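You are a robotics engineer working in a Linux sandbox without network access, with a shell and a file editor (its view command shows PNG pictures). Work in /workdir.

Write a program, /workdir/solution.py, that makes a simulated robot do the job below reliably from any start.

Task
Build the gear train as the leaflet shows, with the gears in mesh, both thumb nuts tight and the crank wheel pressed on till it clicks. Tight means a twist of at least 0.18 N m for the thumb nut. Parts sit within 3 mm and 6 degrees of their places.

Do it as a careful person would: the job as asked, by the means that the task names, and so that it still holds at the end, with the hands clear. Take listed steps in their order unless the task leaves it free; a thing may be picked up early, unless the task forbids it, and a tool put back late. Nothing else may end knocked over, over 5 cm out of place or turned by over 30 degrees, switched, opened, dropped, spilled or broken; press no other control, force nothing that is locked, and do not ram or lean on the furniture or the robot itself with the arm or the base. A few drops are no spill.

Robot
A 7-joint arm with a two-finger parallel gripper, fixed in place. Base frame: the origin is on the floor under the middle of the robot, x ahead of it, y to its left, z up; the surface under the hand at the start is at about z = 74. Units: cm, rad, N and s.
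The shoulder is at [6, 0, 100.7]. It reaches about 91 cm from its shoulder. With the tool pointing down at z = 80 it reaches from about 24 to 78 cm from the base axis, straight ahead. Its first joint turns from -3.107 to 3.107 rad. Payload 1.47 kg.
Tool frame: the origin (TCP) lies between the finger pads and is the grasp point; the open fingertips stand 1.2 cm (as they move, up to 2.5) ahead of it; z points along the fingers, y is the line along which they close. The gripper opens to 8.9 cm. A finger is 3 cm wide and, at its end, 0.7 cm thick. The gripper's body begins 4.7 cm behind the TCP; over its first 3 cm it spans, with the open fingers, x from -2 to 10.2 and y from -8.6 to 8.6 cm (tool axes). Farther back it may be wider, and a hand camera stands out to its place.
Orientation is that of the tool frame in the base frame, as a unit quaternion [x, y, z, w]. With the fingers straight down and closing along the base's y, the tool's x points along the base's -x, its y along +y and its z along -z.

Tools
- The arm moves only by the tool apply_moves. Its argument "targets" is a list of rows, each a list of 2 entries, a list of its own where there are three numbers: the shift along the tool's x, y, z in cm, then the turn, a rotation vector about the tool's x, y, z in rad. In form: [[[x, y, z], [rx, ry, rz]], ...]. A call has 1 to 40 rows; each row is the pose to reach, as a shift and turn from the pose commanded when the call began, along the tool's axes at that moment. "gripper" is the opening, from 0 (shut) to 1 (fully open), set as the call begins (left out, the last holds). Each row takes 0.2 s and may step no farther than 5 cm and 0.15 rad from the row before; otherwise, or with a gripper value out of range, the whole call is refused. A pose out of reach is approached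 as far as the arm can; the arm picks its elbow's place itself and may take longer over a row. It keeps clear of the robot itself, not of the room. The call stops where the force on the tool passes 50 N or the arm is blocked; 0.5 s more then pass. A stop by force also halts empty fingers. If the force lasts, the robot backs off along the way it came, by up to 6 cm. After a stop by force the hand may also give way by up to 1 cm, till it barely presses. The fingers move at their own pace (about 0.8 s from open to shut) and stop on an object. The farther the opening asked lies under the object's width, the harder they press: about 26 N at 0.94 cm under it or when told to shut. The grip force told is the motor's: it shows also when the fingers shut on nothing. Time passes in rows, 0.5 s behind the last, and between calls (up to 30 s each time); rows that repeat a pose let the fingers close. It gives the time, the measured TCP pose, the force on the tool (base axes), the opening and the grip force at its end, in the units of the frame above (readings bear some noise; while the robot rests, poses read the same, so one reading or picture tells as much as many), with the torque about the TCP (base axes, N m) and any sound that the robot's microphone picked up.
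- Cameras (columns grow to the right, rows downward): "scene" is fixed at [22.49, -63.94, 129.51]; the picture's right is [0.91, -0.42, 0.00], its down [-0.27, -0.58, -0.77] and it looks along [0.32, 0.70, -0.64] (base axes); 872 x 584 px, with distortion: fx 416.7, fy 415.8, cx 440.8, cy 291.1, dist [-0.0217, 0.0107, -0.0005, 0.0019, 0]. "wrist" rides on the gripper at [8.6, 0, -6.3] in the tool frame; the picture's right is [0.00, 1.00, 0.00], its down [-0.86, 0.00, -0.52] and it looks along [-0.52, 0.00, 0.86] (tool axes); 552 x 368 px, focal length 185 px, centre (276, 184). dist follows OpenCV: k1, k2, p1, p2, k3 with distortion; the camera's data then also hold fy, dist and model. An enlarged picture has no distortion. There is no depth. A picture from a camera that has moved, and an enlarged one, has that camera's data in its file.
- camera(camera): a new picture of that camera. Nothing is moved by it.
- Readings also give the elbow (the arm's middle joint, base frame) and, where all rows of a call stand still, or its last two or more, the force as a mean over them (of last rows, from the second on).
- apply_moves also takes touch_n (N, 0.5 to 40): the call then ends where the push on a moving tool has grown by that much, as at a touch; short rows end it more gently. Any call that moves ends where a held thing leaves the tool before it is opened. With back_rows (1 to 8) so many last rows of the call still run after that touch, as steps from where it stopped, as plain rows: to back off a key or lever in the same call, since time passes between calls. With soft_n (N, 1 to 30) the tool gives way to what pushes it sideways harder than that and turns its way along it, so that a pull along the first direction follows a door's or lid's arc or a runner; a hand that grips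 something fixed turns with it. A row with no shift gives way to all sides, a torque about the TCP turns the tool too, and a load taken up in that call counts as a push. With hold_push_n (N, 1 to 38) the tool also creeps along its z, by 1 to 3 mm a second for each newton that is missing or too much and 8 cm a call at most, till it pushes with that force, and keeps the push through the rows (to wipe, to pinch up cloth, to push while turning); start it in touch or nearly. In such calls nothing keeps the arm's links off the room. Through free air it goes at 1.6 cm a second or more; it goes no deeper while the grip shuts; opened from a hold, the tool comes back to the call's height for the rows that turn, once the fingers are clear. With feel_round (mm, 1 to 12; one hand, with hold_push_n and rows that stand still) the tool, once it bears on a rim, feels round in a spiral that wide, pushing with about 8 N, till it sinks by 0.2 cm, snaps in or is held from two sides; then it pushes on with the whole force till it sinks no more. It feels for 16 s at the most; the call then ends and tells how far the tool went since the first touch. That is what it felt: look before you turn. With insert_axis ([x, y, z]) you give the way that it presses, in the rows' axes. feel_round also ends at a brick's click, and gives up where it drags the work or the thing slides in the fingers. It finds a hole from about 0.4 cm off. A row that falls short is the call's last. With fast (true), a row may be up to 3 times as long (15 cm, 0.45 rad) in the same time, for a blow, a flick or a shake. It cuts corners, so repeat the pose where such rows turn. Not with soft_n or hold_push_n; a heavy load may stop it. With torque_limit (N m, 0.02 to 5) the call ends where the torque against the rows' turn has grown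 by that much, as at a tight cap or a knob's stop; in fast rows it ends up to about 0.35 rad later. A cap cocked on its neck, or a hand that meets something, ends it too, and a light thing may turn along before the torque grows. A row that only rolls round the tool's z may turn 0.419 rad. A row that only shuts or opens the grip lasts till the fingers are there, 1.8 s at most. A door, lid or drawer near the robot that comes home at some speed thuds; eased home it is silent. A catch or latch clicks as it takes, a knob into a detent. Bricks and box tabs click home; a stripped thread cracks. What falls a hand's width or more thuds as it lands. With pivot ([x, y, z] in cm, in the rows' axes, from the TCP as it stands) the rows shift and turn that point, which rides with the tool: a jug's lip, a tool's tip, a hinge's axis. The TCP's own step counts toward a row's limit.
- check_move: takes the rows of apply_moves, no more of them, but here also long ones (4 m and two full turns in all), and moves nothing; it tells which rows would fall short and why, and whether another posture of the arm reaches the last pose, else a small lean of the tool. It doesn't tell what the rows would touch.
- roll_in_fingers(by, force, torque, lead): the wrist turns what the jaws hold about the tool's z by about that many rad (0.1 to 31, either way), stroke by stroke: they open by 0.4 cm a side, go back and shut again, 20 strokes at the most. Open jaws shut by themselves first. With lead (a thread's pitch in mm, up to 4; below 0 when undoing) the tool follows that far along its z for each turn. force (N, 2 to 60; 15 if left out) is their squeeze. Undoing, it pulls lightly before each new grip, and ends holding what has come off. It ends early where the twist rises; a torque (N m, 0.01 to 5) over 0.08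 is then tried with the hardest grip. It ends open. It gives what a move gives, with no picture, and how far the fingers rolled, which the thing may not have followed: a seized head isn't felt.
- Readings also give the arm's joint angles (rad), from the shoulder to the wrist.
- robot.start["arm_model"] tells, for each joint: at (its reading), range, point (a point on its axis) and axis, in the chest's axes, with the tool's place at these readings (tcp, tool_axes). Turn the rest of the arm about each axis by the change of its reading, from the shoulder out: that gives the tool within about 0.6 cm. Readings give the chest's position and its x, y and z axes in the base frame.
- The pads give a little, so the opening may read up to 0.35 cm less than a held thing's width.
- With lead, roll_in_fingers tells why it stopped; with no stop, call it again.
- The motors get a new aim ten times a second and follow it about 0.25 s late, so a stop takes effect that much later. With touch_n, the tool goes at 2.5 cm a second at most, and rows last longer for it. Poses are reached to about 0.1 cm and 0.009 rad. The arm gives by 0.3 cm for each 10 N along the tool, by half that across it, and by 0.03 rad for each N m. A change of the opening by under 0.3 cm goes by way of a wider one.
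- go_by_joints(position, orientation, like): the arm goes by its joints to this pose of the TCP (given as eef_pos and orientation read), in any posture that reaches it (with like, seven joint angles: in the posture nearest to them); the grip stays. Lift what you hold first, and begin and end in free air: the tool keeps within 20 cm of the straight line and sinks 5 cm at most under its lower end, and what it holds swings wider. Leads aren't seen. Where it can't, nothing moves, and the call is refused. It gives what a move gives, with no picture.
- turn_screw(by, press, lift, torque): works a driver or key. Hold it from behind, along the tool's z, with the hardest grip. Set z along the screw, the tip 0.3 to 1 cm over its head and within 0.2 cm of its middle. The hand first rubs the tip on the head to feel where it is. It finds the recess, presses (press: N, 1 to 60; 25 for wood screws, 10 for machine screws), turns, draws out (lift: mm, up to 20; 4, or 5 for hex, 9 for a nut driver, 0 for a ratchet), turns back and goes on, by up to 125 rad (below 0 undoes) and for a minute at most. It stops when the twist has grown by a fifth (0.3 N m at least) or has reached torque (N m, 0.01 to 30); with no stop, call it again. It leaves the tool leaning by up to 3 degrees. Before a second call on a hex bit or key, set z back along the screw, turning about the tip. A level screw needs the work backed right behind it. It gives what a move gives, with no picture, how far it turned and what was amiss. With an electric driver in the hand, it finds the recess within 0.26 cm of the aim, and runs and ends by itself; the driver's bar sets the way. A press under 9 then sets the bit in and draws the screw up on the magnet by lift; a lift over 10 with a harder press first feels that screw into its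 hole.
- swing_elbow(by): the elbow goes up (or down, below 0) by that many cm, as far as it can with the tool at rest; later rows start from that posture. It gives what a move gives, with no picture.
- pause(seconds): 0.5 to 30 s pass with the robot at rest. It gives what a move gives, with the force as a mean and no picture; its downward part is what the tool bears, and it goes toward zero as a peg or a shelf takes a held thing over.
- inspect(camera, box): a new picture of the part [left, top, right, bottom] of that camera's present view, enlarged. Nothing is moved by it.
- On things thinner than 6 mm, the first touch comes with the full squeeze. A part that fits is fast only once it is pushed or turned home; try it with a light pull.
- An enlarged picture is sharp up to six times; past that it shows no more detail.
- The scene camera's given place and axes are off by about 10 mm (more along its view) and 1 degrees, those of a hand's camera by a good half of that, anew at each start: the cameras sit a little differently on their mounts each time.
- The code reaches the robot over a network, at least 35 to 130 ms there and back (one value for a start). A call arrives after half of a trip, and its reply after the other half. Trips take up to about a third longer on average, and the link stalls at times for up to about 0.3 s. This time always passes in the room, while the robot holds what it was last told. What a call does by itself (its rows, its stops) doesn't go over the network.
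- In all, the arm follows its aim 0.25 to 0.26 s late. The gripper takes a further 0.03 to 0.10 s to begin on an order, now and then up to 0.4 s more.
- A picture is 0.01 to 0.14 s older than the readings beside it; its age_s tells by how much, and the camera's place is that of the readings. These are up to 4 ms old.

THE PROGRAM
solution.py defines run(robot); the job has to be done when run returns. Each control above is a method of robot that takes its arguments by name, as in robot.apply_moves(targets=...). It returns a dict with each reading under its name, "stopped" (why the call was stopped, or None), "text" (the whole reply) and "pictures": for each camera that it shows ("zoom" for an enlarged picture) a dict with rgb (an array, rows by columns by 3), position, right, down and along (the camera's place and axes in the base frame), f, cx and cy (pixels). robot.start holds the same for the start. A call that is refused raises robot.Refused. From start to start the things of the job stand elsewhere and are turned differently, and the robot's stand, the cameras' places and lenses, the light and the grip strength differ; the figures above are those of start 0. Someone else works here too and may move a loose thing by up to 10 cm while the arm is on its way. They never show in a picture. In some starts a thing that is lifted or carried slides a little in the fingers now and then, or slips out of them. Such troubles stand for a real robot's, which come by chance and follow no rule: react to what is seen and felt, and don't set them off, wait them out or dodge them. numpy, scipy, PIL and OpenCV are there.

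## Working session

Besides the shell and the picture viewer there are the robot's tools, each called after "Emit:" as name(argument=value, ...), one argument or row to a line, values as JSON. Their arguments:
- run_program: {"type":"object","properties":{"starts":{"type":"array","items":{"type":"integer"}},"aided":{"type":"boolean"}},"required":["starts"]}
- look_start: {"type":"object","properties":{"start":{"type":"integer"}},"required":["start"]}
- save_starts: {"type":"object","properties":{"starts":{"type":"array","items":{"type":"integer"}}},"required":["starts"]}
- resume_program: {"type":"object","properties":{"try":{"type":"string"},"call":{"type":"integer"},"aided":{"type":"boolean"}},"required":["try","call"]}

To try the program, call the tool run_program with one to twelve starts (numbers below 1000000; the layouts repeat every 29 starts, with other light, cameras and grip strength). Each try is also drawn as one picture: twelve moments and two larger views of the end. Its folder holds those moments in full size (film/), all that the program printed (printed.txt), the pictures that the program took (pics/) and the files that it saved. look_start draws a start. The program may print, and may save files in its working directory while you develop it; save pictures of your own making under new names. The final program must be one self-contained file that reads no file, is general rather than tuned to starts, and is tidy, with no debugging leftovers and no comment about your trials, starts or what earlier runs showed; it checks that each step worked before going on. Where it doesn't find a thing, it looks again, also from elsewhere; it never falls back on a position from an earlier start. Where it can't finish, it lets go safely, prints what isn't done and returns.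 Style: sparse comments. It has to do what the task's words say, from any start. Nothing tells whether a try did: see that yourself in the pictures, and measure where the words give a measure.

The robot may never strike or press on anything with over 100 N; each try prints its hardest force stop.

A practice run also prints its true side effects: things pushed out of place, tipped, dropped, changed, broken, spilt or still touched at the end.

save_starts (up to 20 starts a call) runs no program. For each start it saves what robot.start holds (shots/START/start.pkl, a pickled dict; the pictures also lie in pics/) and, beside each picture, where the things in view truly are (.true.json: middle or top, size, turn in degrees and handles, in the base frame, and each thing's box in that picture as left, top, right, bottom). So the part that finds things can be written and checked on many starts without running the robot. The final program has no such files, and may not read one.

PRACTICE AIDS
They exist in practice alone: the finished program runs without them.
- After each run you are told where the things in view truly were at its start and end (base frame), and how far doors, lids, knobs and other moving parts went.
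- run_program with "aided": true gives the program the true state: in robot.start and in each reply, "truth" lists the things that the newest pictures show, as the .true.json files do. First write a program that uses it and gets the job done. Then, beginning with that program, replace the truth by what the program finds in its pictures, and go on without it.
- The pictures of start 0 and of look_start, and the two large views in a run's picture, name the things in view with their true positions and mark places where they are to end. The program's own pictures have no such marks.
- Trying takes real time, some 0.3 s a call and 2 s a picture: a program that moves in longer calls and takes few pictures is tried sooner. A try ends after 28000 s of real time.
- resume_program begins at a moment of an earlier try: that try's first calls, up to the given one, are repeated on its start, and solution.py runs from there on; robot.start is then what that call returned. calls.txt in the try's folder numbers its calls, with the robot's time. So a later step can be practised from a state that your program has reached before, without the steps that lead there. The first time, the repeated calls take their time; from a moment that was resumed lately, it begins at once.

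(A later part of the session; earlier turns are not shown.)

```bash
cd /workdir; grep -v "^  move.*{} err\|^  move.*gripper" runs/012_start0/printed.txt | cut -c1-260; grep -c "^  move" runs/012_start0/printed.txt
```

```text
base candidates ((0.281 [58.3  -1.95 74.  ] 1.573) (0.203 [58.3  -5.85 74.  ] 1.573) (0.224 [58.3  2.8 74. ] 1.573) (0.122 [59.7 -3.  74. ] -1.585))
calibrated 0.850 [57.994 -2.005 74.   ] 1.569 [ 8.469 -0.115 -5.613]
    truth 23 gear train base (58.000 -2.000 77.300) yaw -90.000 tilt 0 (74.000 80.600)
trays (([61.008 22.977] -0.001) ([ 61.657 -26.079] 0.057)) leaflet ([79.578 -4.005] 1.554)
found bridge plate ((0.623 [ 61.954 -31.08   74.4  ]))
found yellow double gear ((1.275 [53.2 27.2 74.4]) (0.520 [41.  -8.8 74. ]))
found red double gear ((1.030 [43.8 20.8 74. ]))
found blue output gear ((1.290 [69.  27.2 74.4]))
found crank wheel ((0.671 [ 67.435 -21.764  74.4  ]))
found first thumb nut ((0.696 [ 42.638 -14.476  74.   ]) (0.687 [41.94 -8.66 74.  ]))
found second thumb nut ((0.687 [41.94 -8.66 74.  ]))
found drive pinion ((0.700 [65.55 17.95 74.4 ]) (0.483 [66.05 19.05 74.4 ]))
found short spacer ((0.658 [72.796 -3.227 74.   ]))
found long spacer ((0.641 [72.894  1.377 74.   ]))
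===== short spacer 0
grip short spacer [72.796 -3.227 74.   ] ([3.791 0.    0.    1.4  ] 0.748 0.052)
loose short spacer 0.957 [72.749 -3.234 74.   ] 0.000 moved [-0.047 -0.007]
    truth 24 short spacer (72.800 -3.200 74.500) yaw 105.000 tilt 0 (74.000 74.900)
grip short spacer [72.749 -3.234 74.   ] ([3.791 0.    0.    1.4  ] 0.774 0.001)
  move [72.749 -3.234 76.663] {'touch_n': 5} err [ 0.101 -0.016  0.017] [ 0.001  0.003 -0.002] F [-0.4, 0.0, 0.4] gap 2.8 t 83.8 
base 0.902 [57.996 -1.994 74.   ] 1.570 moved [0.002 0.011]
    truth 25 gear train base (58.000 -2.000 77.300) yaw -90.000 tilt 0 (74.000 80.600)
held short spacer free 0.858 lift 0.027 pitch -0.003 [ 0.071 -0.01   2.683] firm 0.862 [ 0.045 -0.009  2.71 ] was [0.075 0.    2.71 ] world [58.128 -3.764 82.11 ] 0.925
    truth 26 short spacer (58.100 -3.700 82.600) yaw 158.000 tilt 0 (82.100 83.100)
  move [58.03 -3.72 77.76] {'touch_n': 8} err [ 0.   -0.07  0.33] [-0. -0. -0.] F [-0.6, 0.3, 0.6] gap 1.38 t 104.9 stopped in row 37: the force on the tool changed by as much as was asked; the commanded pose now lies on the row's line, as far along as the too
lowered short spacer foot 1.380 seat 1.400 entry 5.900
seated short spacer 0.706 [-1.829 -0.071  1.4  ] 0.926 [ 0.047 -0.004]
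    truth 27 short spacer (58.000 -3.800 75.900) yaw 158.000 tilt 0 (75.400 76.300)
===== long spacer 0
grip long spacer [72.894  1.377 74.   ] ([3.511 0.    0.    1.4  ] 1.647 0.000)
loose long spacer 0.949 [72.844  1.396 74.   ] 0.000 moved [-0.05   0.019]
    truth 28 long spacer (72.900 1.400 74.900) yaw 43.000 tilt 0 (74.000 75.900)
grip long spacer [72.844  1.396 74.   ] ([3.512 0.    0.    1.4  ] 1.604 0.000)
  move [72.844  1.396 77.013] {'touch_n': 5} err [-0.024  0.044 -0.143] [0.003 0.005 0.002] F [0.6, -0.5, 0.4] gap 2.76 t 119.0 
base 0.880 [58.022 -1.998 74.   ] 1.572 moved [ 0.027 -0.004]
    truth 29 gear train base (58.000 -2.000 77.300) yaw -90.000 tilt 0 (74.000 80.600)
held long spacer free 0.891 lift -0.047 pitch 0.048 [-0.033  0.008  3.037] firm 0.889 [-0.022  0.006  2.99 ] was [0.024 0.    2.99 ] world [57.944 -7.476 82.61 ] 1.205
    truth 30 long spacer (57.900 -7.500 83.600) yaw 112.000 tilt 0 (82.600 84.500)
  move [58.01 -7.47 78.04] {'touch_n': 8} err [0.   0.   0.34] [0.003 0.003 0.   ] F [-1.0, 1.1, -0.4] gap 1.41 t 143.7 stopped in row 36: the force on the tool changed by as much as was asked; the commanded pose now lies on the row's line, as far along as the
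lowered long spacer foot 1.390 seat 1.400 entry 5.900
seated long spacer 0.635 [-5.435 -0.01   1.4  ] 1.207 [ 0.036 -0.01 ]
    truth 31 long spacer (58.000 -7.400 76.300) yaw 116.000 tilt 0 (75.400 77.300)
===== drive pinion 0
grip drive pinion [65.55 17.95 74.4 ] ([3.783 0.    0.    1.4  ] 2.008 0.000)
loose drive pinion 0.768 [65.48  17.995 74.4  ] 0.239 moved [-0.07   0.045]
    truth 32 drive pinion (65.500 18.000 77.100) yaw -94.000 tilt 0 (74.400 79.800)
grip drive pinion [65.48  17.995 74.4  ] ([3.784 0.    0.    1.4  ] 2.043 0.000)
  move [65.48  17.995 78.911] {'touch_n': 5} err [ 0.06   0.015 -0.061] [ 0.003 -0.003  0.   ] F [-0.3, 0.8, 0.1] gap 2.69 t 158.3 
base 0.910 [58.002 -1.974 74.   ] 1.570 moved [-0.02   0.024]
    truth 33 gear train base (58.000 -2.000 77.300) yaw -90.000 tilt 0 (74.000 80.600)
held drive pinion free 0.616 lift -0.062 pitch 0.018 [ 0.008 -0.012  4.512] firm 0.658 [ 0.032 -0.014  4.45 ] was [0.071 0.    4.45 ] world [58.15  3.58 82.14] 1.159
    truth 34 drive pinion (58.100 3.600 84.900) yaw -41.000 tilt 0 (82.200 87.600)
  move [57.97  3.44 79.5 ] {'touch_n': 8} err [ 0.04 -0.03  0.34] [0.    0.    0.001] F [0.7, 0.2, 0.8] gap 1.28 t 178.6 stopped in row 33: the force on the tool changed by as much as was asked; the commanded pose now lies on the row's line, as far along as th
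lowered drive pinion foot 1.390 seat 1.400 entry 5.200
seated drive pinion 0.783 [5.342 0.014 1.4  ] 1.170 [-0.017 -0.01 ]
    truth 35 drive pinion (58.000 3.400 78.100) yaw -41.000 tilt 0 (75.400 80.800)
===== yellow double gear 0
grip yellow double gear [53.2 27.2 74.4] ([3.141 0.    0.    1.4  ] 0.605 0.510)
loose yellow double gear 0.828 [53.063 27.184 74.4  ] 0.966 moved [-0.137 -0.016]
    truth 36 yellow double gear (53.100 27.200 75.300) yaw -88.000 tilt 0 (74.400 76.200)
grip yellow double gear [53.063 27.184 74.4  ] ([3.142 0.    0.    1.4  ] 0.620 0.321)
  move [53.063 27.184 76.761] {'touch_n': 5} err [-0.003  0.186  0.009] [-0.004 -0.    -0.   ] F [0.4, -0.1, 0.0] gap 6.77 t 198.3 
base 0.872 [57.996 -2.015 74.   ] 1.570 moved [-0.005 -0.041]
    truth 37 gear train base (58.000 -2.000 77.300) yaw -90.000 tilt 0 (74.000 80.600)
held yellow double gear free 0.752 lift -0.002 pitch 0.002 [0.01  0.003 2.322] firm 0.745 [0.01  0.003 2.32 ] was [0.007 0.    2.32 ] world [57.99  0.07 81.7 ] -0.665
    truth 38 yellow double gear (58.000 0.100 82.600) yaw 178.000 tilt 0 (81.700 83.500)
  move [58.02 -0.2  77.37] {'touch_n': 8} err [0.01 0.   0.34] [ 0. -0.  0.] F [-3.1, 0.1, 6.5] gap 5.39 t 222.2 
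lowered yellow double gear foot 1.390 seat 1.400 entry 5.900
seated yellow double gear 0.665 [1.801 0.022 1.4  ] -0.654 [-0.044 -0.025]
    truth 39 yellow double gear (58.000 -0.200 76.300) yaw 179.000 tilt 0 (75.400 77.200)
===== red double gear 0
grip red double gear [43.8 20.8 74. ] ([3.296 0.    0.    1.4  ] 2.991 0.105)
loose red double gear 0.829 [43.729 20.957 74.   ] 0.298 moved [-0.071  0.157]
    truth 40 red double gear (43.700 21.000 74.900) yaw -55.000 tilt 0 (74.000 75.800)
grip red double gear [43.729 20.957 74.   ] ([3.3 0.  0.  1.4] 3.044 0.000)
  move [43.729 20.957 76.361] {'touch_n': 5} err [-0.159 -0.137 -0.101] [ 0.004 -0.002  0.006] F [0.5, -0.7, 0.1] gap 6.74 t 237.3 
base 0.873 [57.971 -1.975 74.   ] 1.569 moved [-0.025  0.041]
    truth 41 gear train base (58.000 -2.000 77.300) yaw -90.000 tilt 0 (74.000 80.600)
held red double gear free 0.733 lift -0.007 pitch 0.000 [ 0.116 -0.009  2.266] firm 0.730 [ 0.123 -0.01   2.259] was [0.097 0.    2.259] world [58.065 -3.726 82.3  ] -1.442
    truth 42 red double gear (58.100 -3.800 83.200) yaw -155.000 tilt 0 (82.300 84.100)
  move [57.99 -3.91 78.26] {'touch_n': 8} err [-0.01 -0.02  0.32] [ 0.003 -0.    -0.003] F [-2.7, 2.3, 6.7] gap 5.37 t 260.2 
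lowered red double gear foot 2.321 seat 2.350 entry 5.900
seated red double gear 0.752 [-1.84 -0.03  2.35] -1.440 [ 0.005 -0.004]
    truth 43 red double gear (58.000 -3.800 77.200) yaw -155.000 tilt 0 (76.300 78.200)
===== blue output gear 0
grip blue output gear [69.  27.2 74.4] ([3.2 0.  0.  0.7] 0.651 0.790)
loose blue output gear 0.823 [68.863 27.204 74.4  ] 0.020 moved [-0.137  0.004]
    truth 44 blue output gear (68.900 27.200 75.000) yaw -85.000 tilt 0 (74.400 75.600)
grip blue output gear [68.863 27.204 74.4  ] ([3.201 0.    0.    0.7  ] 0.648 0.697)
  move [68.863 27.204 76.761] {'touch_n': 5} err [ 0.117 -0.094  0.109] [ 0.004 -0.004  0.001] F [0.2, -0.7, -0.4] gap 6.13 t 275.2 
base 0.877 [58.03  -2.042 74.   ] 1.569 moved [ 0.058 -0.068]
    truth 45 gear train base (58.000 -2.000 77.300) yaw -90.000 tilt 0 (74.000 80.600)
held blue output gear free 0.786 lift 0.001 pitch 0.000 [-0.089 -0.     2.358] firm 0.786 [-0.09  -0.     2.359] was [-0.141  0.     2.359] world [57.955 -7.357 82.26 ] -1.629
    truth 46 blue output gear (58.000 -7.400 82.900) yaw -180.000 tilt 0 (82.300 83.500)
  move [58.03  -7.36  79.309] {'touch_n': 8} err [0.    0.03  0.341] [0.004 0.004 0.001] F [-4.0, 2.0, 3.8] gap 5.39 t 294.6 
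lowered blue output gear foot 3.290 seat 3.300 entry 5.900
seated blue output gear 0.792 [-5.354 -0.002  3.3  ] -1.625 [-0.009  0.017]
    truth 47 blue output gear (58.000 -7.400 77.900) yaw -179.000 tilt 0 (77.300 78.500)
===== bridge plate 0
grip bridge plate [ 61.954 -31.08   74.4  ] ([3.191 0.    0.    1.4  ] 0.980 0.031)
loose bridge plate 0.812 [ 62.015 -31.12   74.4  ] -3.094 moved [ 0.061 -0.041]
    truth 48 bridge plate (62.000 -31.100 74.800) yaw 3.000 tilt 0 (74.400 75.200)
grip bridge plate [ 62.015 -31.12   74.4  ] ([-3.094  0.     0.     1.4  ] 0.938 0.000)
  move [ 62.015 -31.12   77.057] {'touch_n': 5} err [-0.085 -0.13  -0.027] [-0.     0.006  0.001] F [0.4, 0.4, -1.2] gap 3.78 t 313.7 
base 0.879 [57.978 -2.004 74.   ] 1.570 moved [-0.052  0.038]
    truth 49 gear train base (58.000 -2.000 77.300) yaw -90.000 tilt 0 (74.000 80.600)
held bridge plate free 0.753 lift 0.026 pitch 0.002 [ 0.034 -0.008  2.714] firm 0.755 [ 0.008 -0.008  2.74 ] was [-0.007  0.     2.74 ] world [58.088 -1.988 82.1  ] 1.574
    truth 50 bridge plate (58.100 -2.000 82.500) yaw -90.000 tilt 0 (82.100 82.900)
  move [58.02 -2.03 80.99] {'touch_n': 8} err [0.   0.12 0.35] [ 0.004 -0.004 -0.   ] F [-0.8, -1.3, 5.5] gap 2.41 t 336.6 
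lowered bridge plate foot 4.600 seat 4.600 entry 6.800
seated bridge plate 0.619 [ 0.077 -0.002  4.6  ] 1.574 [-0.021 -0.013]
    truth 51 bridge plate (58.000 -1.900 79.000) yaw -90.000 tilt 0 (78.600 79.400)
===== first thumb nut 0
grip first thumb nut [ 42.638 -14.476  74.   ] ([3.114 0.    0.    1.4  ] 1.134 0.000)
loose first thumb nut 0.835 [ 42.668 -14.528  74.   ] -0.000 moved [ 0.03  -0.052]
    truth 52 thumb nut (42.600 -14.500 74.700) yaw -46.000 tilt 0 (74.000 75.400)
    truth 52 thumb nut (41.900 -8.700 74.700) yaw -64.000 tilt 0 (74.000 75.400)
grip first thumb nut [ 42.668 -14.528  74.   ] ([3.113 0.    0.    1.4  ] 1.182 0.000)
  move [ 42.668 -14.528  76.901] {'touch_n': 5} err [-0.118 -0.182 -0.031] [0.    0.006 0.004] F [0.8, -0.1, 0.6] gap 3.97 t 354.2 
base 0.914 [57.984 -2.009 74.   ] 1.571 moved [ 0.006 -0.005]
    truth 53 gear train base (58.000 -2.000 77.300) yaw -90.000 tilt 0 (74.000 80.600)
held first thumb nut free 0.890 lift -0.225 pitch -0.002 [-0.313 -0.005  3.215] firm 0.873 [-0.017 -0.012  2.99 ] was [0.001 0.    2.99 ] world [58.206  7.763 82.05 ] 1.600
    truth 54 thumb nut (58.200 7.700 82.800) yaw 46.000 tilt 1 (82.000 83.500)
    truth 54 thumb nut (41.900 -8.700 74.700) yaw -64.000 tilt 0 (74.000 75.400)
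  move [58.    7.57 82.64] {'touch_n': 8} err [-0.02  0.02  0.34] [-0.  0. -0.] F [-1.4, -1.1, 4.2] gap 2.6 t 369.1 
lowered first thumb nut foot 5.990 seat 6.000 entry 6.600
rolled [57.92  7.6  82.64] F [0.4, 0.8, -0.3] gap 4.0 t 430.1 fingers rolled: 16.406 | strokes: 6 None
rolled [57.97  7.58 82.49] F [0.4, 0.4, -0.8] gap 3.88 t 490.0 fingers rolled: 16.057 | strokes: 6 None
rolled [57.97  7.6  82.41] F [0.0, 0.0, 0.0] gap 3.97 t 525.5 fingers rolled: 5.707 | strokes: 4 | stopped: the twist at the wrist rose to the torque asked for 'the twist at the wrist rose to the torque asked for'
seated first thumb nut 0.917 [ 9.59  -0.022  5.4  ] 1.601 [ 0.005 -0.022]
    truth 55 thumb nut (58.000 7.600 80.100) yaw 26.000 tilt 0 (79.400 80.800)
    truth 55 thumb nut (41.900 -8.700 74.700) yaw -64.000 tilt 0 (74.000 75.400)
===== second thumb nut 0
grip second thumb nut [41.94 -8.66 74.  ] ([3.254 0.    0.    1.4  ] 6.795 0.000)
loose second thumb nut 0.854 [41.913 -8.697 74.   ] -0.000 moved [-0.028 -0.037]
    truth 56 thumb nut (58.000 7.600 80.100) yaw 26.000 tilt 0 (79.400 80.800)
    truth 56 thumb nut (41.900 -8.700 74.700) yaw -64.000 tilt 0 (74.000 75.400)
grip second thumb nut [41.913 -8.697 74.   ] ([3.253 0.    0.    1.4  ] 6.796 0.001)
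  move [41.913 -8.697 76.901] {'touch_n': 5} err [-0.003 -0.113  0.069] [-0.    -0.    -0.001] F [0.5, -0.8, 0.2] gap 3.99 t 537.5 
base 0.878 [57.987 -2.006 74.   ] 1.572 moved [0.004 0.004]
    truth 57 gear train base (58.000 -2.000 77.300) yaw -90.000 tilt 0 (74.000 80.600)
held second thumb nut free 0.831 lift -0.217 pitch -0.005 [-0.337 -0.018  3.177] firm 0.797 [-0.059 -0.009  2.96 ] was [-0.025  0.     2.96 ] world [ 57.94  -11.521  81.98 ] 1.464
    truth 58 thumb nut (58.000 7.600 80.100) yaw 26.000 tilt 0 (79.400 80.800)
    truth 58 thumb nut (57.900 -11.500 82.700) yaw 20.000 tilt 1 (81.900 83.400)
  move [ 57.96 -11.64  82.61] {'touch_n': 8} err [0.15 0.02 0.77] [-0. -0. -0.] F [-0.2, 0.7, 1.3] gap 2.62 t 549.9 stopped in row 10: the force on the tool changed by as much as was asked; the commanded pose now lies on the row's line, as far along as the too
lowered second thumb nut foot 6.420 seat 6.000 entry 6.600
base 0.920 [58.012 -1.981 74.   ] 1.574 moved [0.024 0.024]
    truth 59 gear train base (58.000 -2.000 77.300) yaw -90.000 tilt 0 (74.000 80.600)
held second thumb nut free 0.825 lift -0.212 pitch -0.011 [-0.336 -0.019  3.172] firm 0.797 [-0.056 -0.009  2.96 ] was [-0.059 -0.009  2.96 ] world [ 58.025 -11.417  82.13 ] 1.461
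    truth 60 thumb nut (58.000 7.600 80.100) yaw 26.000 tilt 0 (79.400 80.800)
    truth 60 thumb nut (58.000 -11.400 82.800) yaw 20.000 tilt 1 (82.100 83.600)
  move [ 58.07 -11.67  82.61] {'touch_n': 8} err [-0.06  0.04  0.36] [ 0.    -0.003  0.   ] F [0.8, -0.7, -0.4] gap 2.62 t 565.3 stopped in row 11: the force on the tool changed by as much as was asked; the commanded pose now lies on the row's line, as far alo
lowered second thumb nut foot 6.010 seat 6.000 entry 6.600
rolled [ 58.02 -11.55  82.61] F [0.7, -0.7, -1.2] gap 3.91 t 630.0 fingers rolled: 16.93 | strokes: 6 None
rolled [ 57.98 -11.55  82.43] F [0.3, -0.8, -0.7] gap 3.91 t 689.5 fingers rolled: 16.406 | strokes: 6 None
rolled [ 57.97 -11.6   82.3 ] F [0.3, -0.2, 0.3] gap 3.91 t 724.9 fingers rolled: 4.835 | strokes: 4 | stopped: the twist at the wrist rose to the torque asked for 'the twist at the wrist rose to the torque asked for'
seated second thumb nut 0.901 [-9.638  0.037  5.4  ] 1.468 [-0.015 -0.045]
    truth 61 thumb nut (58.000 7.600 80.100) yaw 26.000 tilt 0 (79.400 80.800)
    truth 61 thumb nut (58.000 -11.600 80.100) yaw 1.000 tilt 0 (79.400 80.800)
===== crank wheel 0
grip crank wheel [ 67.435 -21.764  74.4  ] ([3.15 0.   0.   1.4 ] 0.988 0.000)
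loose crank wheel 0.878 [ 67.44  -21.745  74.4  ] -0.000 moved [0.005 0.019]
    truth 62 crank wheel (67.500 -21.800 75.900) yaw -155.000 tilt 0 (74.400 77.400)
grip crank wheel [ 67.44  -21.745  74.4  ] ([3.15 0.   0.   1.4 ] 0.980 0.001)
  move [ 67.44  -21.745  76.959] {'touch_n': 5} err [-0.15   0.035  0.081] [-0.004 -0.004 -0.003] F [0.5, -0.1, -0.1] gap 5.82 t 739.4 
base 0.875 [58.011 -1.989 74.   ] 1.570 moved [-0.    -0.008]
    truth 63 gear train base (58.000 -2.000 77.300) yaw -90.000 tilt 0 (74.000 80.600)
held crank wheel free 0.828 lift 0.015 pitch -0.008 [-0.016 -0.007  2.565] firm 0.825 [-0.018 -0.007  2.58 ] was [-0.03  0.    2.58] world [58.058  3.416 82.22 ] 1.563
    truth 64 crank wheel (58.100 3.400 83.700) yaw -66.000 tilt 0 (82.200 85.200)
  move [57.97  3.41 82.23] {'touch_n': 8} err [0.02 0.   0.33] [ 0.001  0.004 -0.   ] F [-1.9, 0.1, 5.6] gap 4.37 t 760.1 heard: snap
lowered crank wheel foot 5.980 seat 6.000 entry 6.800
seated crank wheel 0.868 [ 5.386 -0.001  6.   ] 1.572 [ 0.003 -0.021]
    truth 65 crank wheel (58.000 3.400 81.500) yaw -65.000 tilt 0 (80.000 83.000)
cpu 44.052
207
```

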